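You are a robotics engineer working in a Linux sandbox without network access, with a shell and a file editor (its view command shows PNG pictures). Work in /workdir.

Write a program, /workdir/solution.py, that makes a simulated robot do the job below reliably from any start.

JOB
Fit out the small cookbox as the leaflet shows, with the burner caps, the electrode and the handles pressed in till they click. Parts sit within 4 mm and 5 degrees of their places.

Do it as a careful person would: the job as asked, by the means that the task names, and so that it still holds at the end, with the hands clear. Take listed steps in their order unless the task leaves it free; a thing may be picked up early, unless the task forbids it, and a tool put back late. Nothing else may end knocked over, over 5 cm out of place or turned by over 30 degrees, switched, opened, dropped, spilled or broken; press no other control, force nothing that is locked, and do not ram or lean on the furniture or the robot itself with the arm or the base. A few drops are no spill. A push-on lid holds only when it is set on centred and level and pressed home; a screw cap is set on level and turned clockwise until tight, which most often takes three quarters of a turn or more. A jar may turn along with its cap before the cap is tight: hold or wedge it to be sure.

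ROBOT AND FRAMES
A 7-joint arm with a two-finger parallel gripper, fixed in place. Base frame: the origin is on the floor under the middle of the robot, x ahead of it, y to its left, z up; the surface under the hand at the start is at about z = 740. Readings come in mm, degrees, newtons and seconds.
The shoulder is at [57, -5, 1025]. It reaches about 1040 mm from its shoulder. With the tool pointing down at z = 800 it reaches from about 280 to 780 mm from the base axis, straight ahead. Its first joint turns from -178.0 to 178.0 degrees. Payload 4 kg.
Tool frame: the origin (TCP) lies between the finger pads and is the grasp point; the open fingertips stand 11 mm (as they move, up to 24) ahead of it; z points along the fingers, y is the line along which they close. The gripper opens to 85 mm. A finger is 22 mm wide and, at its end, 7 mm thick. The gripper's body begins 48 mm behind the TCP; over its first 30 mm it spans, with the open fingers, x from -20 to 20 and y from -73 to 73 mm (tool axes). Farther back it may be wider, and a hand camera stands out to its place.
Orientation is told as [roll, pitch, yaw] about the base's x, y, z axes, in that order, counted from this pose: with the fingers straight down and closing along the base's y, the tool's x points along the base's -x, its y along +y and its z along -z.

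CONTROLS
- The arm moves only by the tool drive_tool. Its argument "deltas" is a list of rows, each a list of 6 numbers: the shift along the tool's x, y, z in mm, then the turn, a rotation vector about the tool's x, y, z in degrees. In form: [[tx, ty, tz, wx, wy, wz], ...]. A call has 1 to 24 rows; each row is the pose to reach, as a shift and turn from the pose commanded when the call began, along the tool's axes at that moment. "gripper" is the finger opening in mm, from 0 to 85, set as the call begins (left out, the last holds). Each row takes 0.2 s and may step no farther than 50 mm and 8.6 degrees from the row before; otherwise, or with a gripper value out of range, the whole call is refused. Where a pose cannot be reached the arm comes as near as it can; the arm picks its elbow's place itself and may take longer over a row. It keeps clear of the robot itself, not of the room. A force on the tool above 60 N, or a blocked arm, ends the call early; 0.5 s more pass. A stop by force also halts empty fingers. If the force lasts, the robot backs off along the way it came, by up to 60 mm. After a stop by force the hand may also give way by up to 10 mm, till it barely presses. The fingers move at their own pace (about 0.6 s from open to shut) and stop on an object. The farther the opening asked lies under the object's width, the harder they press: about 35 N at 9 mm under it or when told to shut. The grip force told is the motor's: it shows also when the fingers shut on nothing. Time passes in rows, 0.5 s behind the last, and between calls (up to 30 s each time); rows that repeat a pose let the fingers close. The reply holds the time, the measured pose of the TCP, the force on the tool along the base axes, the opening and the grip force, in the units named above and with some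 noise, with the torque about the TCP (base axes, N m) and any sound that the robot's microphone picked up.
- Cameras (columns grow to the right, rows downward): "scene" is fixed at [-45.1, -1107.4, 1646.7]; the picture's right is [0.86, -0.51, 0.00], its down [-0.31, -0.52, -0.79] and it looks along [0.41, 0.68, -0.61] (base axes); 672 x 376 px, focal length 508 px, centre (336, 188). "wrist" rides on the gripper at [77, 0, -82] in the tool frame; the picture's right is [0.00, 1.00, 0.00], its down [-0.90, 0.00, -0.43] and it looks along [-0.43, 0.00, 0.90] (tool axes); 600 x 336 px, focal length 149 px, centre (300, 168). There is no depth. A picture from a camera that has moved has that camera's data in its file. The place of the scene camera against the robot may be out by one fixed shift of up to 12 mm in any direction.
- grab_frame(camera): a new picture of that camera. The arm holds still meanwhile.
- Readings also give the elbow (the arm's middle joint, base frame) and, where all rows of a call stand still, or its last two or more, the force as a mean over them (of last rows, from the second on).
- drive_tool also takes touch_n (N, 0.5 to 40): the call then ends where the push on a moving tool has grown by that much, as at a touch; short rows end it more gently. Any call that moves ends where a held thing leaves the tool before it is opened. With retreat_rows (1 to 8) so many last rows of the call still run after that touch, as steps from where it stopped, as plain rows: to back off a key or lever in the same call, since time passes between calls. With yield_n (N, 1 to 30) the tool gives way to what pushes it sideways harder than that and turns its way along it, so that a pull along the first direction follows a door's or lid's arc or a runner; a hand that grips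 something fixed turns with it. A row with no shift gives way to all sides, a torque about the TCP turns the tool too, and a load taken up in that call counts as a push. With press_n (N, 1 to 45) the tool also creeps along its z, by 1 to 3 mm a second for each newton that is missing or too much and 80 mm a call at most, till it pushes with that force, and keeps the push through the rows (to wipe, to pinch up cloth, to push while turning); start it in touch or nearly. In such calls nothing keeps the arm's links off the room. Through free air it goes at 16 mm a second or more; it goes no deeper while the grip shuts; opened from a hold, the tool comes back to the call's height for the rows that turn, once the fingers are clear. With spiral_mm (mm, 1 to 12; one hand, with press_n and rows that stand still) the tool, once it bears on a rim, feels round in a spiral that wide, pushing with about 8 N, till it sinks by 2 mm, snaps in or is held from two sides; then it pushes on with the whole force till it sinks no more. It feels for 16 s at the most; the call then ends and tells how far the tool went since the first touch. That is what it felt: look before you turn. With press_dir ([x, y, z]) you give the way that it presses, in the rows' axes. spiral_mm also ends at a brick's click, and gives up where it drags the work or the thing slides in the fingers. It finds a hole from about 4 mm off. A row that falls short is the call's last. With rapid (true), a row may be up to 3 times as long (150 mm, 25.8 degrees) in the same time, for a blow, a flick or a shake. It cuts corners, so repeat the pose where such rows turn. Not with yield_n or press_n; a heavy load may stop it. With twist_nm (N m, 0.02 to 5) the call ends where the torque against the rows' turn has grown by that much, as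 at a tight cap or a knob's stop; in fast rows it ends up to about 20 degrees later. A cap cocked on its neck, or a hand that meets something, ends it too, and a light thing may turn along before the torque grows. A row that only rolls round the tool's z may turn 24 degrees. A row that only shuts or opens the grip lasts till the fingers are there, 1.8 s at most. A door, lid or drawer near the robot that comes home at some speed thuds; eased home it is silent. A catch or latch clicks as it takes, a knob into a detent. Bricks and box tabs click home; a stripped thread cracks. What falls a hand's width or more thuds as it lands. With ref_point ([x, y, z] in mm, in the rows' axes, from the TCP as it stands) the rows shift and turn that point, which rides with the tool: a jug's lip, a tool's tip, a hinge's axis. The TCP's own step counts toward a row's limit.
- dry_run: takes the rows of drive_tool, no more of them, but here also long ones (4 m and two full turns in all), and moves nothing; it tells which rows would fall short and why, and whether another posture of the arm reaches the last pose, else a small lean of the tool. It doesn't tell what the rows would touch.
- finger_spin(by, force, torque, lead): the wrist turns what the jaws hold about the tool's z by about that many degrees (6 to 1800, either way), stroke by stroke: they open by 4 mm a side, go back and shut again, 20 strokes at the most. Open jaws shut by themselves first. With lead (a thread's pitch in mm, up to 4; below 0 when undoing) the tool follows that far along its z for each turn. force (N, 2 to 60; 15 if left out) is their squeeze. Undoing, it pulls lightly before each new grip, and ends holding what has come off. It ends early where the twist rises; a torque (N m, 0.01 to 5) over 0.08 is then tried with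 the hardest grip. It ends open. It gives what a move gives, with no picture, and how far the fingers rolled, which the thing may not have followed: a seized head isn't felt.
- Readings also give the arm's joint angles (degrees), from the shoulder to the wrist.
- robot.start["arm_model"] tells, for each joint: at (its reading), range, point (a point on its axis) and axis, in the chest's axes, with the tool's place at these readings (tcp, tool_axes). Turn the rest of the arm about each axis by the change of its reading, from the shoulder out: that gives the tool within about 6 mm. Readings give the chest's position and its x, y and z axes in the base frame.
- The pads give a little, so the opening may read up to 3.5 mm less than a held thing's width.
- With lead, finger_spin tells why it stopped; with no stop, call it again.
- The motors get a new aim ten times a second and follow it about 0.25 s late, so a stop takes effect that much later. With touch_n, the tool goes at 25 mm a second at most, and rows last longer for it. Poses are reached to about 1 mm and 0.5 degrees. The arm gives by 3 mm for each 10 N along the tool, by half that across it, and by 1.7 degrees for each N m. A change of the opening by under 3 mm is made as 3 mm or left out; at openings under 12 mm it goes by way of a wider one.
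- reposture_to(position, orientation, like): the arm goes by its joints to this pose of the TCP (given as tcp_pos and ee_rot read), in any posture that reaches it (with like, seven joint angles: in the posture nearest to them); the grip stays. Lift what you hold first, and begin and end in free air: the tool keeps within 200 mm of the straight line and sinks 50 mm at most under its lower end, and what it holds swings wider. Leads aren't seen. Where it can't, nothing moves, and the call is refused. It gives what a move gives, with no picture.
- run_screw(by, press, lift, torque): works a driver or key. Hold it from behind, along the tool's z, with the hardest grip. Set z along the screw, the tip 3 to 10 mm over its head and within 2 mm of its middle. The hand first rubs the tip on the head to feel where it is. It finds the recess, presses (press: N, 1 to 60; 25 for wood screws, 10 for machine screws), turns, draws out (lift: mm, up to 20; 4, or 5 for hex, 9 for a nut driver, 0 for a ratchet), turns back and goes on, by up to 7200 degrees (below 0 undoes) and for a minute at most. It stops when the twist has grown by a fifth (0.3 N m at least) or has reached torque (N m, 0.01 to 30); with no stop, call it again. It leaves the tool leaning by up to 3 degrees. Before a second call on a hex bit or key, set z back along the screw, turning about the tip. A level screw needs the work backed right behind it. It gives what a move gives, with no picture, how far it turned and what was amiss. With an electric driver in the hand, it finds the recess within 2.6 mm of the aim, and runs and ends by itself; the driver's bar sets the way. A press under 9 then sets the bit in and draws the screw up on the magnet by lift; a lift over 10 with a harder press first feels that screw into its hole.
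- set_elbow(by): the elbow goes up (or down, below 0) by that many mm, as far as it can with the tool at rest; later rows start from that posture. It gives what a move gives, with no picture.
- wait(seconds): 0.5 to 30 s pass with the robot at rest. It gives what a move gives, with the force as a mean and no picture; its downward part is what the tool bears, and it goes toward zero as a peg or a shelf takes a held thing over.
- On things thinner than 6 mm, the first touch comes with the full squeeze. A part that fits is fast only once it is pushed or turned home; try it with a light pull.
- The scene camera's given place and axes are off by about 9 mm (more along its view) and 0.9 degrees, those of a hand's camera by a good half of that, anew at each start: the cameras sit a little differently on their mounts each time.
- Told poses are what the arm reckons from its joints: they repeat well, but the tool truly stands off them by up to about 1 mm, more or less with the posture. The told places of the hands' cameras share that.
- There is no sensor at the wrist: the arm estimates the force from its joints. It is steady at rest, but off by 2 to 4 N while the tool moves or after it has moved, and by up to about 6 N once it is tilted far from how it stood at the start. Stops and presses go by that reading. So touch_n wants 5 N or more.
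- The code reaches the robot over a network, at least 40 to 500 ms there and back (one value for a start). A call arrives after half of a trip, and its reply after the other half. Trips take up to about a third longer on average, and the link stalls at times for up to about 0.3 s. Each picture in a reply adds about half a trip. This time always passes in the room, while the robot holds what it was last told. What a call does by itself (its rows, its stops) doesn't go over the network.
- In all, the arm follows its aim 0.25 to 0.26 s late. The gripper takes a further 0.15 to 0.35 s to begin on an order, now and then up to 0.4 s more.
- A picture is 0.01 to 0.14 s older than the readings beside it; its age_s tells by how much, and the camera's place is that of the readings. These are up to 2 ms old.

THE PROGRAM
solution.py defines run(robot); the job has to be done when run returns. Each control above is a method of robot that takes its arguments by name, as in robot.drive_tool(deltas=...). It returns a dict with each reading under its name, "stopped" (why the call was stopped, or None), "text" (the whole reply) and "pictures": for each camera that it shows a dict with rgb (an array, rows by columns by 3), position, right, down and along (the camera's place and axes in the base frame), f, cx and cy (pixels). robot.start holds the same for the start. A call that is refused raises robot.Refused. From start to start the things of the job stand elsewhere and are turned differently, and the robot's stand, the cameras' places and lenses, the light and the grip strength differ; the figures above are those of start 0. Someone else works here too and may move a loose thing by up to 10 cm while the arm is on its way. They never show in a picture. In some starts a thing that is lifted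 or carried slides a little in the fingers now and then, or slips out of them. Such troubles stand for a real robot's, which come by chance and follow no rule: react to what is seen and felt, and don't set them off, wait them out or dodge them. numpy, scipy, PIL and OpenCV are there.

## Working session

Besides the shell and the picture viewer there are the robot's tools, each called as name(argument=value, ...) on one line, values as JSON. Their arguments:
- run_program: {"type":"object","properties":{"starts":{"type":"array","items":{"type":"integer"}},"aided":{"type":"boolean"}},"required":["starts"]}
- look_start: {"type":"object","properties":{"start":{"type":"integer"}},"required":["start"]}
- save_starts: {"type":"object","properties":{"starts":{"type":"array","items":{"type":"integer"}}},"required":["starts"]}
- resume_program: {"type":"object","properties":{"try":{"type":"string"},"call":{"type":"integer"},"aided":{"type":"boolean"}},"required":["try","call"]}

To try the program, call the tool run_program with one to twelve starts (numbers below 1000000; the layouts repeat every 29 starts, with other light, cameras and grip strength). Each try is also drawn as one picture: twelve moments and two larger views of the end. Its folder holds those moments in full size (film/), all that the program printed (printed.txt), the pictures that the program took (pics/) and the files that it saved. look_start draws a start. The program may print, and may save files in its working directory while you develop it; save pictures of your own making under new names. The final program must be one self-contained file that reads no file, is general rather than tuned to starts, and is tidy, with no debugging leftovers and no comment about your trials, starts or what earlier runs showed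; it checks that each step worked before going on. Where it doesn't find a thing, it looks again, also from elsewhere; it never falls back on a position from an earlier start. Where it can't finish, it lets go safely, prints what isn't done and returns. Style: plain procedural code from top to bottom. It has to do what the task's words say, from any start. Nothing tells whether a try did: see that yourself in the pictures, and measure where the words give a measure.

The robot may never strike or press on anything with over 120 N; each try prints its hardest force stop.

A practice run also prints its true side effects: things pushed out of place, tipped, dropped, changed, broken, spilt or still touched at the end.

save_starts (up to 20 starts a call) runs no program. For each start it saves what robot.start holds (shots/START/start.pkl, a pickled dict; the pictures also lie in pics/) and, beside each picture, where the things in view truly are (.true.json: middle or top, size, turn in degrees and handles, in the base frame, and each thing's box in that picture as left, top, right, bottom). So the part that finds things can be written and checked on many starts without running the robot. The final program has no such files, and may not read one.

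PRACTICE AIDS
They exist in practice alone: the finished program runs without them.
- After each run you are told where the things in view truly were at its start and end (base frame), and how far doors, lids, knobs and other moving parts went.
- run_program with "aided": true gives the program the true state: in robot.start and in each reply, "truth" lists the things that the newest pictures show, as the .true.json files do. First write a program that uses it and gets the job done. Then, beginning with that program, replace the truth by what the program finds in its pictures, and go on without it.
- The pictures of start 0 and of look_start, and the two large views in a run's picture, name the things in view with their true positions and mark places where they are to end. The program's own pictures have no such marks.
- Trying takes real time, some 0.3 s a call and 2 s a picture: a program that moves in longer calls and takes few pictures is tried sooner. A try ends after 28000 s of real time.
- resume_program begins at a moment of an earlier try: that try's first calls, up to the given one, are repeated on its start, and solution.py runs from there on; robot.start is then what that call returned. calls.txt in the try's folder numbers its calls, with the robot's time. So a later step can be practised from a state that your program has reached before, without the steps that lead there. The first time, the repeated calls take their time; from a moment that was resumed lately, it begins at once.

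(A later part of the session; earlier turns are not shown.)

```bash
cd /workdir && cat src/f_plan.py
```

```text
# ---------------------------------------------------------------- keeping clear

MARGINS = np.float32([0, 1, 2, 4, 6, 10, 16, 25])


def map_heights(*left_out):
    """Maps how high things stand on the table, by the mm, once for each margin around them."""
    heights = np.float32(np.where(S.tall > 0, S.tall, -99)).repeat(CELL, 0).repeat(CELL, 1)
    for thing in [S.box, *without(S.things, left_out)]:
        pose = shift(*-PLAN[0, 0]) @ inv(S.frame) @ thing.pose
        for solid, planes in zip(thing.shape.solids, thing.shape.planes):
            corners = np.clip(apply(pose, solid)[:, :2], 0, np.subtract(heights.shape, 2)).astype(int)
            (x0, y0), (x1, y1) = corners.min(0), corners.max(0) + 2
            cells = np.moveaxis(np.mgrid[x0:x1, y0:y1, :1][..., 0], 0, -1)
            enter, leave = crossing(planes, apply(inv(pose), cells), pose[2, :3])
            heights[x0:x1, y0:y1] = np.maximum(heights[x0:x1, y0:y1], np.where(enter < leave, leave, -99))
    layers = [heights]
    for step in np.diff(MARGINS):
        layers.append(cv2.dilate(layers[-1], disc(int(step))))
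    S.heights = np.reshape(layers, (len(layers), -1))


def clearance(poses, points, bonus=0):
    """The room that is left around some points, at each pose; bonus adds to their room over the table."""
    x, y, z = np.moveaxis(apply(shift(*-PLAN[0, 0]) @ inv(S.frame) @ np.asarray(poses), points), -1, 0)
    rows, columns = np.multiply(PLAN.shape[:2], CELL)
    cells = np.clip(x + 0.5, 0, rows - 1).astype(int) * columns + np.clip(y + 0.5, 0, columns - 1).astype(int)
    room = np.where(z < 0.3, -1, np.minimum(z + bonus, MARGINS[-1]))
    near = z < S.heights[-1, cells] + MARGINS[-1]
    room[near] = np.minimum(room[near], np.minimum(z[near] - S.heights[:, cells[near]], MARGINS[:, None]).max(0))
    return room.min(-1)


def inland(pose, points):
    """How far inside the table's edge these points all lie."""
    return sample(S.inland, on_plan(pose, points)).min()


def moving_skin(gap):
    """Points on the hand and on what it holds, in the tool frame."""
    skin = hand_shape(round(gap)).skin
    return np.r_[skin, apply(S.in_hand, S.held.shape.skin)] if S.held else skin


def within_reach(pose):
    """The pose leaned outward as far as the wrist demands, and moved level as far as the arm's length demands."""
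    axis = np.cross(unit((pose[:3, 3] - S.shoulder) * [1, 1, 0]), [0, 0, 1])
    leaned = np.array([nudged(pose, np.r_[0, 0, 0, axis * lean]) for lean in (0, 1, 2, 3, 5, 7, 10, 14, 20)])
    pose = leaned[(posture(leaned)[1] < 114).argmax()]
    wrist = apply(pose, [0, 0, -HAND]) - S.shoulder
    limits = np.sqrt(np.maximum(np.square([256, 723]) - wrist[2] ** 2, 0))
    return shift(*unit(wrist[:2]) * np.clip(norm(wrist[:2]), *limits) - wrist[:2]) @ pose


def route(start, goal, skin):
    """The lowest way up, across and down to a goal that keeps clear of everything, or None."""
    least = min(4, *clearance([start, goal], skin)) - 0.1
    for height in np.arange(min(start[2, 3], goal[2, 3]), S.frame[2, 3] + 400, 15):
        up, over = (shift(z=max(0, height - pose[2, 3])) @ pose for pose in (start, goal))
        rise, cross, sink = ([within_reach(pose) for pose in poses]
                             for poses in (line(start, up, 25), [up, *swing(up, over)], line(over, goal, 25)))
        if (clearance(cross[len(cross) // 2], skin) >= 16 and clearance(cross, skin).min() >= 16
                and clearance(rise + sink, skin).min() >= least):
            poses = [start, *rise, *cross, *sink, goal]
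            return [pose for last, pose in zip(poses, poses[1:]) if abs(pose - last).max() > 1e-3]
    return None


def untangle():
    """Brings the arm back to its usual posture, high over the table."""
    angle = bearing(S.tool[:3, 3])[0]
    high = shift(*S.shoulder) @ turn(z=angle) @ shift(440) @ turn(z=180) @ DOWN
    move(within_reach(shift(z=high[2, 3] - S.aim[2, 3]) @ S.aim))
    try:
        read(S.robot.reposture_to(position=high[:3, 3].tolist(), orientation=[0, 0, float(wrapped(angle + 180))],
                                  like=[float(angle), 20, 0, 88, 0, 72, 0]))
    except S.robot.Refused:
        print("The arm could not go back to its usual posture.")


def travel(goal, gap=None):
    """Goes to a pose in free air, setting the fingers once they have room. True if it arrives with what it held."""
    fingers, skin = {}, moving_skin(S.gap)
    if gap is not None:
        fingers, skin = {"gripper": float(gap)}, np.r_[skin, moving_skin(gap)]
        if abs(gap - S.gap) > 2 and clearance(S.tool, skin) < 5:
            move(within_reach(way_out(S.aim, skin, slant=False)[-1]))
    for attempt in range(3):
        joints = np.array(S.reply["joint angles"])
        if joints[[1, 5]].min() < -10 or (attempt == 2 and abs(joints).max() > 172):
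            untangle()
        poses = route(S.aim, goal, skin)
        if poses is None or dropped():
            return False
        if drive(poses or [goal], **fingers):
            return not dropped()
    return False


def dropped():
    return S.held is not None and S.gap < max(S.held_gap - 4, S.held_gap / 3)


def way_out(tool, skin, slant=True):
    """Poses that lead up from a tight spot into free air; with slant, they begin along the finger pads."""
    closing = tool[:3, 1]
    first = unit([0, 0, 1] - closing * closing[2]) if slant else np.array([0, 0, 1])
    poses = [shift(*first * rise) @ tool for rise in (0, 1.5, 3, 5, 7, 10, 14)]
    higher = [shift(*first * 18 + [0, 0, rise]) @ tool for rise in range(0, 180, 5)]
    room = np.minimum(clearance(higher, skin), 7)
    return poses + higher[:room.argmax() + 1]


# ---------------------------------------------------------------- choosing grips and moves

# Ways to take hold of a part: the frame in which the fingers come down and close along y, the width
# there, how deep they go, the places along x, the steepest pitch, and a handicap.
HOLDS = {
    "burner": [(shift(-10) @ turn(x=roll), 17.5, depth, (-30, -15, 0, 15, 35), 45, handicap)
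               for roll in range(0, 360, 10) for depth, handicap in ((7.5, 0), (4, 2))],
    "cap": [(turn(z=yaw) @ turn(y=tip) @ shift(x), 16, 5.5, (0,), 58, abs(x) / 2)
            for yaw in range(0, 180, 15) for tip in (0, 180) for x in (-5, 0, 5)]
    + [(turn(z=yaw) @ turn(x=90) @ turn(z=across), width, 5, (0,), 20, 0)
       for yaw in range(0, 360, 15) for across, width in ((0, 17.5), (90, 16))],
    "tube": [(turn(x=90 * k), 12 + 2 * (k % 2), 5 - k % 2, range(-48, 49, 16), 58, 0) for k in range(4)]
    + [(turn(x=90 * k) @ shift(z=3) @ turn(x=roll), 13 + 2 * (k % 2), 8 - abs(roll) / 4.5 - k % 2,
        (-32, 0, 32), 32, abs(roll) / 7) for k in range(4) for roll in (10, -10, 20, -20)],
    "electrode": [(turn(z=yaw) @ shift(x), 14, 6.5, (0,), 58, abs(x) / 2)
                  for yaw in range(0, 180, 15) for x in (-6, 0, 6)]
    + [(turn(z=yaw), 14, -0.5, (0,), 10, 1.5) for yaw in range(0, 180, 15)]
    + [(turn(z=yaw) @ turn(y=90), 14, 4.5, (-6, 0, 8), 20, 0) for yaw in range(0, 360, 15)],
    "tent": [(shift(), 44, 11.6, range(-60, 61, 15), 20, 0), (shift(), 44, 11.6, (-15, 0, 15), 45, 3),
             (turn(x=180), 44, 2, range(-45, 46, 15), 20, 0)]
    + [(shift(0, s * 19.1, -4.5) @ turn(x=-s * 148), 6.4, 11, (-20, 0, 20), 45, 1) for s in (1, -1)],
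    "grate": [(shift(y=y), 30.6, 3.7, range(-30, 31, 15), 10, abs(y) / 15) for y in (-25.6, 0, 25.6)],
    "handle": [(shift(), 20, -6.7, range(-30, 31, 15), 58, 0), (shift(), 20, -9.5, (0,), 0, 5),
               (turn(x=180), 20, 12, range(-30, 31, 15), 58, 0)]
    + [(shift(z=12) @ turn(x=roll), 20 + abs(roll) / 8, 5.3, range(-30, 31, 15), 32, abs(roll) / 6)
       for roll in (10, -10, 20, -20)]
    + [(turn(x=roll), 34, depth, range(-20, 21, 10), 58, 8 - depth) for roll in (90, -90) for depth in (8, 4.5)]
    + [(shift(z=5.5) @ turn(x=roll), 22.5, 7, (-38, 38), 0, 2) for roll in (90, -90)]}

# The same for sliding a part over the table: with the fingers shut on it, or else with their tips pressed on it.
PINCHED = ("grate", "cap", "electrode")
SLIDES = {
    "burner": [(shift(-10) @ turn(x=roll) @ turn(z=90), 40, -8.5, (-6, 6), 0, 2) for roll in range(0, 360, 10)],
    "cap": [(turn(x=-90 * k) @ turn(z=yaw), 23, 5, (0,), 32, 2) for k in range(3) for yaw in range(0, 180, 15)],
    "tube": [(turn(x=90 * k) @ turn(z=90), 40, k % 2 - 7, (-8, 0, 8), 20, 0) for k in range(4)],
    "electrode": [(turn(x=-90) @ turn(z=90 + yaw), 15 + abs(yaw) / 3, 4, (0,), 32, 2 + abs(yaw) / 15)
                  for yaw in range(-75, 91, 15)],
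    "tent": [(shift(x, s * 13, 8.8) @ turn(x=s * lean) @ shift(y=s * 6.5) @ turn(z=90),
              60, 4.5, (0,), 0, (lean + abs(x)) / 18)
             for s in (1, -1) for x in (-15, 0, 15) for lean in (0, 12, 24, 36)]
    + [(shift(), 0, -12.3, range(-80, 81, 20), 45, 3)]
    + [(shift(x, 0, 12.3) @ turn(x=s * 145) @ shift(y=s * 15) @ turn(z=90), 40, -1.6, (0,), 20, abs(x) / 18)
       for s in (1, -1) for x in (-30, 0, 30)],
    "grate": [(shift(y=y) @ turn(x=roll), 5, 3 - abs(roll) / 5, range(-80, 81, 20), 32, (roll / 10) ** 2)
              for y in 25.6 * np.arange(-2.5, 3) for roll in (-16, -8, 0, 8, 16)],
    "handle": [(shift(z=5.5) @ turn(x=roll) @ turn(z=90), 40, -10, (-8, 0, 8), 20, 0) for roll in (90, -90)]
    + [(turn(x=roll) @ turn(z=90), 30, -16.7, (-4, 4), 20, 40) for roll in (0, 180)]}

# How a part may be put down to be taken anew. A tent that is put on its side is then tipped upright.
PERCHES = {
    "burner": [shift(z=13) @ turn(x=roll) for roll in (0, 20, -20, 180)] + [shift(z=82.5) @ turn(y=-90)]
    + [KINDS["burner"].rests[0] @ turn(x=roll) for roll in (0, 150, -150)],
    "cap": [shift(z=8.75), shift(z=9) @ turn(x=180)]
    + [shift(z=-2) @ ON_SIDE @ turn(z=spin) for spin in range(0, 360, 90)],
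    "tube": [shift(z=7 - k % 2) @ turn(x=90 * k) for k in range(4)]
    + [shift(z=58.5) @ turn(y=pitch) for pitch in (90, -90)],
    "electrode": KINDS["electrode"].rests[:2],
    "tent": KINDS["tent"].rests + [shift(z=22.3) @ turn(x=roll) for roll in (88, -88)],
    "grate": KINDS["grate"].rests,
    "handle": [shift(z=17), shift(z=17) @ turn(x=180), ON_SIDE, ON_SIDE @ turn(z=180)]
    + [shift(z=45) @ turn(y=pitch) for pitch in (90, -90)]}


@cache
def grips(kind, sliding=False):
    """All grips on a kind of part: the tool's pose in the part's frame, the width and a cost."""
    rows = []
    for frame, width, depth, places, steepest, handicap in (SLIDES if sliding else HOLDS)[kind]:
        for x, flip, pitch in product(places, (0, 180), (0, 10, -10, 20, -20, 32, -32, 45, -45, 58, -58)):
            if abs(pitch) <= steepest:
                corner = 11 * abs(np.sin(np.radians(pitch))) + 4.5 * np.cos(np.radians(pitch))
                tool = frame @ shift(x, 0, corner - depth) @ turn(z=flip) @ turn(y=pitch) @ DOWN
                rows.append((tool @ shift(z=4.5 - fingertip(width)), width,
                             handicap + (x / (60 if sliding else 30)) ** 2 + abs(pitch) / 18))
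    return SimpleNamespace(**dict(zip(("tools", "widths", "costs"), map(np.array, zip(*rows)))))


@cache
def closing_skin(width, play):
    """Points on the hand when it is open by some play a side, and on its fingertips once they have closed."""
    closed = hand_shape(width).skin
    return np.r_[hand_shape(width + 2 * play).skin, closed[closed[:, 2] > 0]]


def opening(tool, width, plays=(6, 3)):
    """How cramped the open hand is at a pose, as a cost, and the opening that suits it."""
    best = np.inf, width + 2 * plays[-1]
    for play in plays:
        skin = closing_skin(round(width), play)
        room = clearance(tool, skin, np.maximum(skin[:, 2] + 15, 0))
        if room >= 1:
            best = min(best, (5 / room - 5 / MARGINS[-1] + (plays[0] - play) / 4, width + 2 * play))
        if room > 6:
            break
    return best


def reach_costs(tools):
    """What it costs the arm to hold the hand at these poses."""
    lean = np.degrees(np.arccos(np.clip(-tools[:, 2, 2], -1, 1)))
    return np.where(lean < 62, arm_cost(tools) + (lean / 40) ** 2, np.inf)


def hand_costs(tools, widths, costs, best_only=False, plays=(6, 3)):
    """Adds to each cost what it takes to have the hand at that pose; best_only skips those that can't win."""
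    costs, totals = costs + reach_costs(tools), np.full(len(tools), np.inf)
    for k in np.argsort(costs):
        if costs[k] >= (totals.min() if best_only else np.inf):
            break
        totals[k] = costs[k] + opening(tools[k], widths[k], plays)[0]
    return totals


def takes(part):
    """What each grip on a part costs, and the tool's pose for it."""
    table = grips(part.kind)
    tools = part.pose @ table.tools
    return hand_costs(tools, table.widths, table.costs + misgivings(tools)), tools


def misgivings(tools):
    """An extra cost for tool poses like those that have gone wrong."""
    return sum(3 * np.exp(-norm((tools - failed) / [0.4, 0.4, 0.4, 25], axis=(1, 2)) ** 2) for failed in S.failed)


def open_seats(kind):
    taken = [thing.seat[:3, 3] for thing in seated() if thing.kind == kind]
    return [seat for seat in LEAFLET[kind][0] if all(norm(seat[:3, 3] - place) > 10 for place in taken)]


def seatings(kind):
    """What it costs to put a part in an open seat with each grip, and the part's pose there."""
    table, short = grips(kind), shift(z=4 if kind == "handle" else 0)
    usable = -table.tools[:, 2, 2] > (0.9 if kind in ("cap", "electrode") else 0.6)
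    usable &= (abs(table.tools[:, 2, 1]) < 0.1) | (kind not in ("tube", "handle"))      # these roll in a slanting grip
    poses = np.array([S.box.pose @ seat @ turn(z=yaw)
                      for seat in open_seats(kind) for yaw in range(0, 360, LEAFLET[kind][1])])
    costs = np.array([hand_costs(short @ tools, table.widths, np.where(usable, misgivings(tools), np.inf))
                      for tools in poses[:, None] @ table.tools])
    return costs.min(0) - min(costs.min(), 99), poses[costs.argmin(0)]


def free_spots(part, avoid=None):
    """Roomy spots on the table within easy reach, the best first."""
    free = S.top & (S.heights[1].reshape(len(PLAN) * CELL, -1)[::CELL, ::CELL] < 0)
    places = apply(S.frame, PLAN)
    if avoid:
        free &= norm(places - avoid.pose[:3, 3], axis=2) > avoid.shape.radius + 70
    room = np.minimum(CELL * cv2.distanceTransform(free, cv2.DIST_L2, 5), part.shape.radius + 50)
    value = room - (bearing(places)[1] - 480) ** 2 / 1200 - norm(places - part.pose[:3, 3], axis=2) / 25
    spots = []
    for _ in range(8):
        place = places[np.unravel_index(np.where(room > 15, value, -np.inf).argmax(), value.shape)]
        value[norm(places - place, axis=2) < 60] = -np.inf
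        spots.append(place)
    return spots


def resting_poses(part, spot, rest):
    """The poses in which a part fits on the table at a spot, with a cost for each."""
    for yaw in range(0, 360, 30):
        pose = shift(*spot) @ turn(z=yaw + lean_and_yaw(S.frame)[1]) @ rest
        room = clearance(shift(z=2) @ pose, part.shape.skin, 25)
        if room >= 6 and inland(pose, part.shape.corners) > 25:
            yield pose, 10 / room + (rest[2, 2] < 0.99)


def make_plan(cost, part, grip, tool, goal, purpose):
    """A move: with the tool at that pose, take the part by this grip to the goal, to seat, lay or slide it."""
    table = grips(part.kind, purpose == "slide")
    return SimpleNamespace(cost=cost, part=part, grip=table.tools[grip], width=table.widths[grip], tool=tool, goal=goal,
                           purpose=purpose)


def cost_from(kind, pose, onward_costs):
    """What it costs to take a part from some pose to its seat."""
    return hand_costs(pose @ grips(kind).tools, grips(kind).widths, grips(kind).costs + onward_costs, True).min()


@cache
def perch_costs(kind):
    """How cramped the hand is by the bare table, for each way to put a part down and each grip."""
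    table, heights, S.heights = grips(kind), S.heights, np.full_like(S.heights, -99)
    costs = [[opening(tool, width)[0] if tool[2, 2] < -0.46 else np.inf
              for tool, width in zip(S.frame @ shift(z=1) @ rest @ table.tools, table.widths)]
             for rest in PERCHES[kind]]
    S.heights = heights
    return np.float32(costs)


def stopovers(part, avoid):
    """Where a part can be put down: its pose, the cost of that, and at best what each grip costs there."""
    for rank, spot in enumerate(free_spots(part, avoid)):
        for rest, cramped in zip(PERCHES[part.kind], perch_costs(part.kind)):
            if not avoid or rest[2, :3] @ part.pose[2, :3] > 0.7:
                for pose, cost in resting_poses(part, spot, rest):
                    costs = cramped.copy()
                    costs[cramped < np.inf] += reach_costs(pose @ grips(part.kind).tools[cramped < np.inf])
                    yield pose, 2 + cost + rank / 4, costs


def tipping_way(kind, pose):
    """For a tent on its side, the level direction in which it tips upright; else zero."""
    return unit(pose[:3, 2] * [-1, -1, 0]) * (kind == "tent" and abs(pose[2, 1]) > 0.95)


def plans_to_lay(part, seat_costs, avoid=None):
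    """Searches for the cheapest way to a seat on which a part is put down and taken anew once or more.

    Gives its first move, if there is one, and what it costs to finish with each grip.
    """
    table, (costs, tools), ways, checked = grips(part.kind), takes(part), list(stopovers(part, avoid)), set()
    if not ways:
        return [], seat_costs
    poses, fees, holds = map(np.array, zip(*ways))
    tipping = np.array([tipping_way(part.kind, pose) for pose in poses])
    while True:
        onward, earlier = seat_costs, None
        while not np.array_equal(onward, earlier):
            after = fees + np.where(tipping.any(1), 10, (holds + np.float32(table.costs + onward)).min(1))
            laying = (holds + np.float32(after[:, None])).min(0)
            onward, earlier = np.minimum(onward, laying), onward
        first = grip = (costs + laying).argmin()
        cost, stops = costs[first] + laying[first], []
        if cost == np.inf:
            return [], onward
        while not stops or (laying[grip] < seat_costs[grip] and not tipping[stops[-1]].any()):
            stops.append((holds[:, grip] + after).argmin())
            grip = (holds[stops[-1]] + table.costs + onward).argmin()
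        if checked.issuperset(stops):
            return [make_plan(cost, part, first, tools[first], poses[stops[0]], "lay")], onward
        for stop in set(stops) - checked:
            checked.add(stop)
            for reach in (0, 40) if tipping[stop].any() else (0,):
                there = shift(*reach * tipping[stop, :2], 1) @ poses[stop] @ table.tools
                usable = np.where(holds[stop] < np.inf, misgivings(there), np.inf)
                holds[stop] = np.maximum(holds[stop], hand_costs(there, table.widths, usable))


def plans_to_slide(part, onward_costs):
    """Moves that slide a part over the table to where it can be taken."""
    if in_box(part.pose):
        return []
    table, plays, plans = grips(part.kind, True), (4,) if part.kind in PINCHED else (0,), []
    tools = part.pose @ table.tools
    costs = hand_costs(tools, table.widths, table.costs + misgivings(tools), plays=plays)
    for angle in range(0, 360, 18):
        way, room = (S.frame @ turn(z=angle))[:3, 0], clearance(shift(z=2) @ part.pose, part.shape.skin, 25)
        (along, across, _), (x, y, _) = way @ part.pose[:3, :3], apply(table.tools, [0, 0, 20]).T
        # An upright tent is pushed on a slope or pulled by its ridge.
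        firm = np.where(table.widths > 0, y * across < -9, x * along > 0.7 * abs(x))
        pushes = np.where(firm | (part.kind != "tent" or part.pose[2, 2] < 0), costs, np.inf)
        for length in (7, 14, 22, 32, 45, 60, 80, 100, 120, 140, 160, 180) if pushes.min() < np.inf else ():
            goal, least = shift(*way * length) @ part.pose, min(room, 4)
            room = clearance(shift(z=2) @ goal, part.shape.skin, 25)
            if room < least - 2 * (room > 1) or inland(goal, [0, 0, 0]) < min(inland(part.pose, [0, 0, 0]) - 0.5, 25):
                break
            onward = cost_from(part.kind, goal, onward_costs)
            totals = hand_costs(goal @ table.tools, table.widths, pushes + 2 * onward, True, plays)
            cost = totals.min() / 2 + 4 + length / 100 + 4 / max(room, 1)
            plans.append(make_plan(cost, part, totals.argmin(), tools[totals.argmin()], goal, "slide"))
    return plans


def loose(kind=None):
    return [thing for thing in S.things if thing.seat is None and thing.kind in ([kind] if kind else LEAFLET)]


def seated():
    return [thing for thing in S.things if thing.seat is not None]


def next_move(kind):
    """The best move toward seating one more part of a kind, or None. What lies loose in the cookbox goes first."""
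    plans = [SimpleNamespace(cost=np.inf)]
    parts = [part for part in loose(kind) if in_box(part.pose)] or loose(kind)
    if not parts:
        return None
    map_heights(*parts)
    seat_costs, seats = seatings(kind)
    for part in parts:
        map_heights(part)
        costs, tools = takes(part)
        grip = (costs + seat_costs).argmin()
        plans.append(make_plan(costs[grip] + seat_costs[grip], part, grip, tools[grip], seats[grip], "seat"))
    for part in parts:
        if min(plan.cost for plan in plans) > 7:
            map_heights(part)
            lays, onward_costs = plans_to_lay(part, seat_costs)
            plans += lays + plans_to_slide(part, onward_costs)
    for part in parts:
        for other in without(loose(), [part]):
            if min(plan.cost for plan in plans) == np.inf and apart(part, other) < 40:
                map_heights(other)
                plans += plans_to_lay(other, 0 * grips(other.kind).costs, part)[0]
    best = min(plans, key=lambda plan: plan.cost)
    return best if best.cost < np.inf else None
```

```bash
cd /workdir && cat src/a_core.py && cat dev.py && cat tip.sh && cat lg.sh && cat ed.py
```

```text
"""Fits out the small cookbox: burners, caps, tube, electrode, tents, grates and handles.

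Poses are 4x4 matrices in the base frame; lengths are in mm and angles in degrees.
"""
from functools import cache
from itertools import product
from types import SimpleNamespace

import cv2
import numpy as np
from numpy.linalg import inv, norm
from scipy.ndimage import map_coordinates
from scipy.spatial import ConvexHull
from scipy.spatial.transform import Rotation

S = SimpleNamespace()                       # all that is known about the robot and the table

DOWN = np.diag([-1.0, 1.0, -1.0, 1.0])      # fingers straight down, closing along y
UPPER_ARM, FOREARM, HAND = 420.8, 314.4, 309.5
CONTRAST = np.array([[0.33, 1.5, 0], [0.34, -1.5, -1.5], [0.33, 0, 1.5]])      # rgb to light, red, blue
CELL = 2
PLAN = np.moveaxis(np.mgrid[-420:420:CELL, -680:680:CELL, :1][..., 0], 0, -1)    # map cells around the cookbox
POSE_NOISE = np.diag(np.square([0.35, 0.35, 0.35, 0.2, 0.2, 0.2]))


# ---------------------------------------------------------------- poses

def shift(x=0.0, y=0.0, z=0.0):
    pose = np.eye(4)
    pose[:3, 3] = x, y, z
    return pose


def turn(x=0.0, y=0.0, z=0.0):
    """The rotation by this rotation vector."""
    pose = np.eye(4)
    pose[:3, :3] = cv2.Rodrigues(np.radians([x, y, z], dtype=float))[0]
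    return pose


def rotvec(pose):
    return Rotation.from_matrix(pose[..., :3, :3]).as_rotvec(degrees=True)


def apply(pose, points):
    """Points carried by one pose or by a stack of poses."""
    points = np.asarray(points, float)
    place = pose[..., :3, 3] if points.ndim == 1 else pose[..., None, :3, 3]
    return points @ np.swapaxes(pose[..., :3, :3], -1, -2) + place


def nudged(pose, step):
    """The pose shifted by step[:3] and turned in place by step[3:], in the outer axes."""
    result = turn(*step[3:]) @ pose
    result[:3, 3] = pose[:3, 3] + step[:3]
    return result


def between(start, end):
    """The step that nudges one pose into the other."""
    return np.r_[end[:3, 3] - start[:3, 3], rotvec(end @ inv(start))]


def around(pose, axes=np.eye(4), **ranges):
    """A stack of poses near this one: x, y, z shift along the axes, roll, pitch, yaw turn about them.

    Each range is (extent either way, step).
    """
    values = [np.arange(-extent, extent + step / 2, step)
              for extent, step in (ranges.get(name, (0, 1)) for name in ("x", "y", "z", "roll", "pitch", "yaw"))]
    shifts, turns = (np.array(list(product(*three))) @ axes[:3, :3].T for three in (values[:3], values[3:]))
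    poses = np.repeat([turn(*angles) @ pose for angles in turns], len(shifts), axis=0)
    poses[:, :3, 3] = pose[:3, 3] + np.tile(shifts, (len(turns), 1))
    return poses


def wrapped(angle):
    return (angle + 180) % 360 - 180


def unit(vectors):
    return vectors / np.maximum(norm(vectors, axis=-1, keepdims=True), 1e-9)


def lean_and_yaw(pose):
    """Splits a rotation into a yaw followed by a lean about a level axis."""
    axis = np.cross([0, 0, 1], pose[:3, 2])
    lean = unit(axis) * np.degrees(np.arctan2(norm(axis), pose[2, 2]))
    level = turn(*-lean) @ pose
    return lean, np.degrees(np.arctan2(level[1, 0], level[0, 0]))


# ---------------------------------------------------------------- the arm

def bearing(points):
    """Direction and level distance from the shoulder."""
    d = np.asarray(points)[..., :2] - S.shoulder[:2]
    return np.degrees(np.arctan2(d[..., 1], d[..., 0])), norm(d, axis=-1)


def posture(poses):
    """For tool poses, with the elbow up: the wrist's distance, its bend, how much of that is downward, and its roll."""
    along = poses[:, :3, 2]
    wrist = poses[:, :3, 3] - HAND * along - S.shoulder
    span = norm(wrist, axis=1)
    fold = (span ** 2 + FOREARM ** 2 - UPPER_ARM ** 2) / (2 * span * FOREARM)
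    slope = np.arcsin(wrist[:, 2] / span) - np.arccos(np.clip(fold, -1, 1))
    outward = unit(wrist * [1, 1, 0])
    forearm = outward * np.cos(slope)[:, None] + np.outer(np.sin(slope), [0, 0, 1])
    bend = np.degrees(np.arccos(np.clip((forearm * along).sum(1), -1, 1)))
    side = np.cross([0, 0, 1], outward)
    hinge = np.cross(forearm, along)
    crook = (hinge * side).sum(1)
    hinge = hinge + 0.5 * side
    roll = np.degrees(np.arctan2((hinge * poses[:, :3, 0]).sum(1), -(hinge * poses[:, :3, 1]).sum(1)))
    return span, bend, crook, roll


def arm_cost(poses):
    """How awkward tool poses are; infinite where they are out of reach."""
    span, bend, crook, roll = posture(poses)
    cost = (roll / 160) ** 2 + np.maximum(abs(roll) - 150, 0) / 4 + np.maximum(bend - 103, 0) / 4
    cost += np.maximum(span - 705, 0) / 10 + np.maximum(275 - span, 0) / 12 + 6 * np.maximum(0.35 - crook, 0)
    return np.where((span > 251) & (span < 727) & (bend < 113) & (crook > 0.1), cost, np.inf)


def read(reply, aim=None):
    """Takes in a reply and updates the estimate of the pose that the arm is commanded to."""
    S.reply = reply
    S.tool = shift(*reply["tcp_pos"])
    S.tool[:3, :3] = Rotation.from_euler("xyz", reply["ee_rot"], degrees=True).as_matrix()
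    S.tool = S.tool @ DOWN
    S.gap = reply["finger_gap"]
    S.heard += " ".join(line for line in reply["text"].splitlines() if line.startswith("heard"))
    miss = np.zeros(6) if aim is None else between(aim, S.tool)
    if aim is None or reply["stopped"] or norm(miss[:3]) > 6 or norm(miss[3:]) > 3:
        S.aim, S.doubt = S.tool, POSE_NOISE
        return False
    lever = np.eye(6)
    lever[:3, 3:] = np.radians(np.cross(np.eye(3), aim[:3, 3] - S.aim[:3, 3]).T)
    doubt = lever @ S.doubt @ lever.T + 0.01 * POSE_NOISE
    gain = doubt @ inv(doubt + POSE_NOISE * (1 + (norm(reply["ft_force"]) / 6) ** 4))
    S.aim, S.doubt = nudged(aim, gain @ miss), doubt - gain @ doubt
    return True


def rows_for(poses):
    steps = [inv(S.aim) @ pose for pose in poses]
    return [np.r_[step[:3, 3], rotvec(step)].tolist() for step in steps]


def drive(poses, **options):
    """Runs through the poses, one per row unless they lie too far apart. True if the arm got to the last of them."""
    poses = [pose for start, end in zip([S.aim, *poses], poses) for pose in line(start, end)]
    for first in range(0, len(poses), 24):
        part = poses[first:first + 24]
        if not read(S.robot.drive_tool(deltas=rows_for(part), **options), part[-1]):
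            return False
    return True


def line(start, end, step=40.0):
    change = between(start, end)
    count = int(max(norm(change[:3]) / step, norm(change[3:]) / 7)) + 1
    return [nudged(start, change * (k + 1) / count) for k in range(count)]


def move(goal, step=40.0, **options):
    return drive(line(S.aim, goal, step), **options)


def set_gap(gap):
    drive([S.aim] * 2, gripper=float(np.clip(gap, 0, 85)))


def swing(start, goal):
    """Poses from start to goal that turn the hand the way round that its last joint allows."""
    (lean0, yaw0), (lean1, yaw1) = lean_and_yaw(start @ DOWN), lean_and_yaw(goal @ DOWN)
    middle0, middle1 = (bearing(apply(pose, [0, 0, -HAND]))[0] - 180 for pose in (start, goal))
    roll = S.reply["joint angles"][6]
    yaw0 = middle0 + roll + wrapped(yaw0 - middle0 - roll)
    yaw1 = middle1 + wrapped(yaw1 - middle1)
    way = goal[:3, 3] - start[:3, 3]
    count = int(max(norm(way) / 38, np.hypot(yaw1 - yaw0, norm(lean1 - lean0)) / 6.8)) + 1
    nearest = min(260, bearing(start[:3, 3])[1], bearing(goal[:3, 3])[1])
    poses = []
    for part in np.arange(1, count + 1) / count:
        place = start[:3, 3] + part * way
        out = place[:2] - S.shoulder[:2]
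        place[:2] += unit(out) * max(0, nearest - norm(out))
        lean, yaw = lean0 + part * (lean1 - lean0), yaw0 + part * (yaw1 - yaw0)
        poses.append(shift(*place) @ turn(*lean) @ turn(z=yaw) @ DOWN)
    return poses




# ---- dev wrapper
import pickle, time, traceback, copy
np.set_printoptions(suppress=True, precision=1, linewidth=200)
KN={'short burner':'burner','burner cap':'cap','crossover tube':'tube','spark electrode':'electrode','short heat tent':'tent','small grate':'grate','carry handle':'handle','small cookbox':'box'}
D=SimpleNamespace(depth=0,n=0,calls=0,truth=[],states=0)
def note(*a):
    with open('log.txt','a') as f: print('%4.0f c%d p%d'%(S.reply['t'],D.calls,D.n),' '*D.depth,*a,file=f)
def pz(p):
    q=inv(S.frame)@p
    return '%s yaw%.0f tilt%.0f'%(q[:3,3],np.degrees(np.arctan2(q[1,0],q[0,0])),np.degrees(np.arccos(np.clip(q[2,2],-1,1))))
def terr(kind,p):
    c=[t for t in D.truth if KN.get(t['name'])==kind]
    if not c: return ''
    t=min(c,key=lambda t:norm(t['centre']-p[:3,3])); e=S.frame[:3,:3].T@(t['centre']-p[:3,3])
    y=(t['yaw']-np.degrees(np.arctan2(p[1,0],p[0,0]))+45)%90-45
    return 'TRUE%s%s t%s'%(e[:2] if kind=='box' else e,'' if kind in('cap','electrode') else ' y%.1f'%y,t.get('tilt'))
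def th(t): return '%s %s s%.2f %s'%(t.kind,pz(t.pose),t.score,terr(t.kind,t.pose))
STD=('t','tcp_pos','ee_rot','ft_force','ft_torque','finger_gap','finger_force','joint angles','elbow','chest position','chest axes',"joints allow a turn about the tool's z of",'mean force')
class Spy:
    def __init__(s,r): s.r=r; s.start=r.start; s.Refused=r.Refused
    def drive_tool(s,**k):
        D.calls+=1; r=s.r.drive_tool(**k); print(D.calls,r['t'],len(k['deltas']),r['tcp_pos'],r['ee_rot'],r['joint angles'],r['ft_force'],r['finger_gap'],{a:b for a,b in k.items() if a!='deltas'},file=open('moves.txt','a'))
        x=[l for l in r['text'].split('\n') if l.split(':')[0] not in STD and not l.startswith('mean')]
        x=[l.split('; the commanded')[0] for l in x if 'changed by as much' not in l]
        if x: note('!',' / '.join(x)[:230],'F',r['ft_force'],'gap',r['finger_gap'],'' if 'touch_n' in k or 'press_n' in k else (r['tcp_pos'],r['ee_rot'],r['joint angles']))
        return r
    def reposture_to(s,**k):
        D.calls+=1; note('REPOSTURE',S.reply['joint angles']); r=s.r.reposture_to(**k); note(r['joint angles']); return r
    def grab_frame(s,**k):
        D.calls+=1; D.n+=1; r=s.r.grab_frame(**k); D.truth=r.get('truth') or []
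        p=dict(r['pictures'][k['camera']]); p.pop('rgb'); p.update(tool=S.tool,gap=S.gap,truth=D.truth,call=D.calls,state=state())
        pickle.dump(p,open('p%03d.pkl'%D.n,'wb')); return r
def state(): return {k:getattr(S,k,None) for k in('mount','table_colour','camera','frame','in_hand','failed')}|dict(box=S.box.pose,things=[(t.kind,t.pose,t.seat,t.score) for t in S.things],held=S.held and S.held.kind)
def spy(name,after=None,before=None):
    if name not in globals(): return
    f=globals()[name]
    def g(*a,**k):
        t=time.process_time(); b=before(*a) if before else None; D.depth+=1
        try: r=f(*a,**k)
        finally: D.depth-=1
        t=time.process_time()-t; x=after(r,b,*a) if after else bool(r)
        if x is not None: note(name,x,'[%.0fs]'%t if t>4 else '')
        return r
    globals()[name]=g
def lean_(t): return np.degrees(np.arccos(np.clip(-t[2,2],-1,1)))
spy('spot_box',lambda r,b,*a:th(S.box)); spy('find_box',lambda r,b,*a:(bool(r),th(S.box),between(np.eye(4),S.mount)))
spy('map_table',lambda r,b,*a:np.savez_compressed('table.npz',top=S.top,tall=S.tall))
spy('update_things',lambda r,b,*a:'; '.join(['+'+th(t) for t in S.things if not any(t is o and norm(p[:3,3]-t.pose[:3,3])<5 for o,p in b)]+['-'+o.kind for o,p in b if not any(t is o for t in S.things)]) or None,lambda *a:[(t,t.pose) for t in S.things])
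spy('study',lambda r,b,p,v:th(p)+' views %d'%len(v))
spy('next_move',lambda p,b,k:'NONE '+k if p is None else None)
def pl(p): note('>>',p.purpose,p.part.kind,'cost %.1f'%p.cost,'lean %.0f,%.0f'%(lean_(p.tool),lean_(p.goal@p.grip)),'grip',p.grip[:3,3],'to',pz(p.goal))
spy('pick',lambda r,b,p:(r,S.gap),pl); spy('slide',None,pl); spy('seat'); spy('lay'); spy('put_aside'); spy('survey',lambda r,*a:len(r))
spy('travel',lambda r,b,g,*a:None if r else ('FAILED',pz(g),pz(S.tool)))
spy('reach_for',lambda r,b,p,*a:('NONE' if r is None else r[-1][:3,3]-p.tool[:3,3],'s%.2f'%D.fit,terr(p.part.kind,p.part.pose)))
spy('fit',lambda r,*a:setattr(D,'fit',r))
spy('feel',lambda r,b,p,*a:(r,'left %.1f'%(S.tool[2,3]-p[-1][2,3]),(inv(S.box.pose)@S.tool@S.in_hand)[:3,3] if S.held else '') if r or S.held else None)
spy('press',lambda r,*a:(r,(inv(S.box.pose)@S.tool@(S.in_hand if S.held else shift(z=41.2)))[:3,3],S.reply['ft_force']))
spy('look_in_hand',lambda r,b,*a:'%s s%.2f %s'%(between(b,S.in_hand),S.held.score,terr(S.held.kind,S.tool@S.in_hand)),lambda *a:S.in_hand)
spy('check_box',lambda r,b,*v:'%s %s s%.2f %s'%(r,between(b,S.box.pose)[[0,1,5]],D.fit,terr('box',S.box.pose)),lambda *v:S.box.pose)
spy('confirm',lambda r,b,p,*a:'%s %s s%.2f %s'%(r,p.kind,p.score,terr(p.kind,p.pose)))
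spy('note_if_seated',lambda r,b,p:'%s %s'%(p.seat is not None,pz(b)) if in_box(b) else None,lambda p:p.pose)
spy('hunt',lambda r,*a:th(r)); spy('search',lambda r,b,k,*a:'%s missing %s'%(k,missing(k))); spy('hole_end',lambda r,b,c,*a:'%.2f'%r if r>-.2 else None)
INJECT=@INJECT@
D.rng=None; D.todo=None; D.seating=False
real_travel,real_seat,real_fit_all=travel,seat,fit_all
def seat(plan):
    if D.rng is None:
        D.rng=np.random.default_rng(int(abs(S.mount[:3,3]).sum()*1000)); D.todo={k:int(D.rng.integers(KINDS[k].count)) for k in INJECT}
    k=plan.part.kind; D.seating=k in D.todo and KINDS[k].count-len(open_seats(k))>=D.todo[k]
    return real_seat(plan)
def travel(goal,gap=None):
    if D.seating and S.held:
        D.seating=False; del D.todo[S.held.kind]; P=route(S.aim,goal,moving_skin(S.gap))
        K=[i for i,p in enumerate(P) if (abs((inv(S.frame)@p)[:2,3])<(130,160)).all()]; i=max(0,int(D.rng.choice(K))-2)
        drive(P[:i+1]); g=S.gap; note('INJECT',S.held.kind,pz(S.tool))
        if not dropped(): drive((P[i+1:]+[P[-1]]*3)[:3],gripper=g+10); set_gap(max(0,g-14))
        return False
    return real_travel(goal,gap)
TABLE=[w[2:] for w in INJECT if w.startswith('T:')]; INJECT=[w for w in INJECT if ':' not in w]; D.tossed=set()
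real_pick=pick
def pick(plan):
    r=real_pick(plan); k=plan.part.kind; key=k,len(open_seats(k))
    if not r or k not in TABLE or key in D.tossed or plan.purpose!='seat': return r
    D.tossed.add(key); rng=np.random.default_rng(int(abs(S.mount[:3,3]).sum()*1000)+len(D.tossed)); skin=moving_skin(S.gap); part=S.tool@S.in_hand
    for i in range(400):
        way=unit((S.box.pose[:3,3]-part[:3,3])*[1,1,0])*rng.uniform(0,90)+rng.normal(0,10+i/8,3)*[1,1,0]+[0,0,rng.uniform(15,70)]
        g=nudged(nudged(S.aim,np.r_[way,part[:3,0]*rng.choice([-1,1])*rng.uniform(62,85)*(k!='grate')]),np.r_[0,0,0,0,0,rng.normal(0,10+i/6)])
        if arm_cost(g[None])[0]<3 and clearance(g,skin)>8 and inland(g@S.in_hand,[0,0,0])>60 and (abs((inv(S.box.pose)@g@S.in_hand)[:2,3])>(135,185)).any() and route(S.aim,g,skin): break
    else: note('no toss'); return r
    real_travel(g); gap=S.gap; note('INJECT',k,pz(S.tool@S.in_hand))
    if not dropped(): set_gap(min(85,gap+25)); drive([S.aim@shift(z=-40)]); set_gap(0)
    return False
def fit_all(kind):
    if TABLE and kind not in TABLE: return True
    r=real_fit_all(kind)
    if not r: note('GAVE UP',kind)
    return r or bool(INJECT or TABLE)
real_run=run
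def run(robot):
    try: real_run(Spy(robot))
    except Exception: note(traceback.format_exc()); print(traceback.format_exc()[-500:])
    note('END cpu %.0f'%time.process_time())
cd /workdir; cat src/*.py tipdev.py > solution.py; sed 's/^/    /' >> solution.py
awk -v a=$2 -v b=$3 '$1>=a && $1<=b' runs/$1/log.txt | sed 's/  */ /g; s/array//; s/\[ /[/g' | grep -v "${4:-zzz}" | cut -c1-150
import glob
def rep(a,b,n=1):
    hits=[f for f in sorted(glob.glob('/workdir/src/*.py')) if a in open(f).read()]
    assert len(hits)>=1,('missing',a[:80])
    tot=sum(open(f).read().count(a) for f in hits)
    assert n==0 or tot==n,('count',tot,a[:80])
    for f in hits:
        s=open(f).read(); open(f,'w').write(s.replace(a,b))
def fn(text,after=None):
    import re
    text=text.strip('\n'); name=re.search(r'^def (\w+)',text,re.M).group(1)
    for f in sorted(glob.glob('/workdir/src/*.py')):
        s=open(f).read(); m=re.search(r'^(@\w+\n)?def %s\(.*?\n\n\n'%(after or name),s,re.M|re.S)
        if m:
            open(f,'w').write(s[:m.end() if after else m.start()]+text+'\n\n\n'+s[m.end():]); return
    raise SystemExit('no fn '+name)
def rm(name):
    import re
    for f in sorted(glob.glob('/workdir/src/*.py')):
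        s=open(f).read(); m=re.search(r'^(@\w+\n)?def %s\(.*?\n\n\n'%name,s,re.M|re.S)
        if m: open(f,'w').write(s[:m.start()]+s[m.end():]); return
    raise SystemExit('no fn '+name)
```

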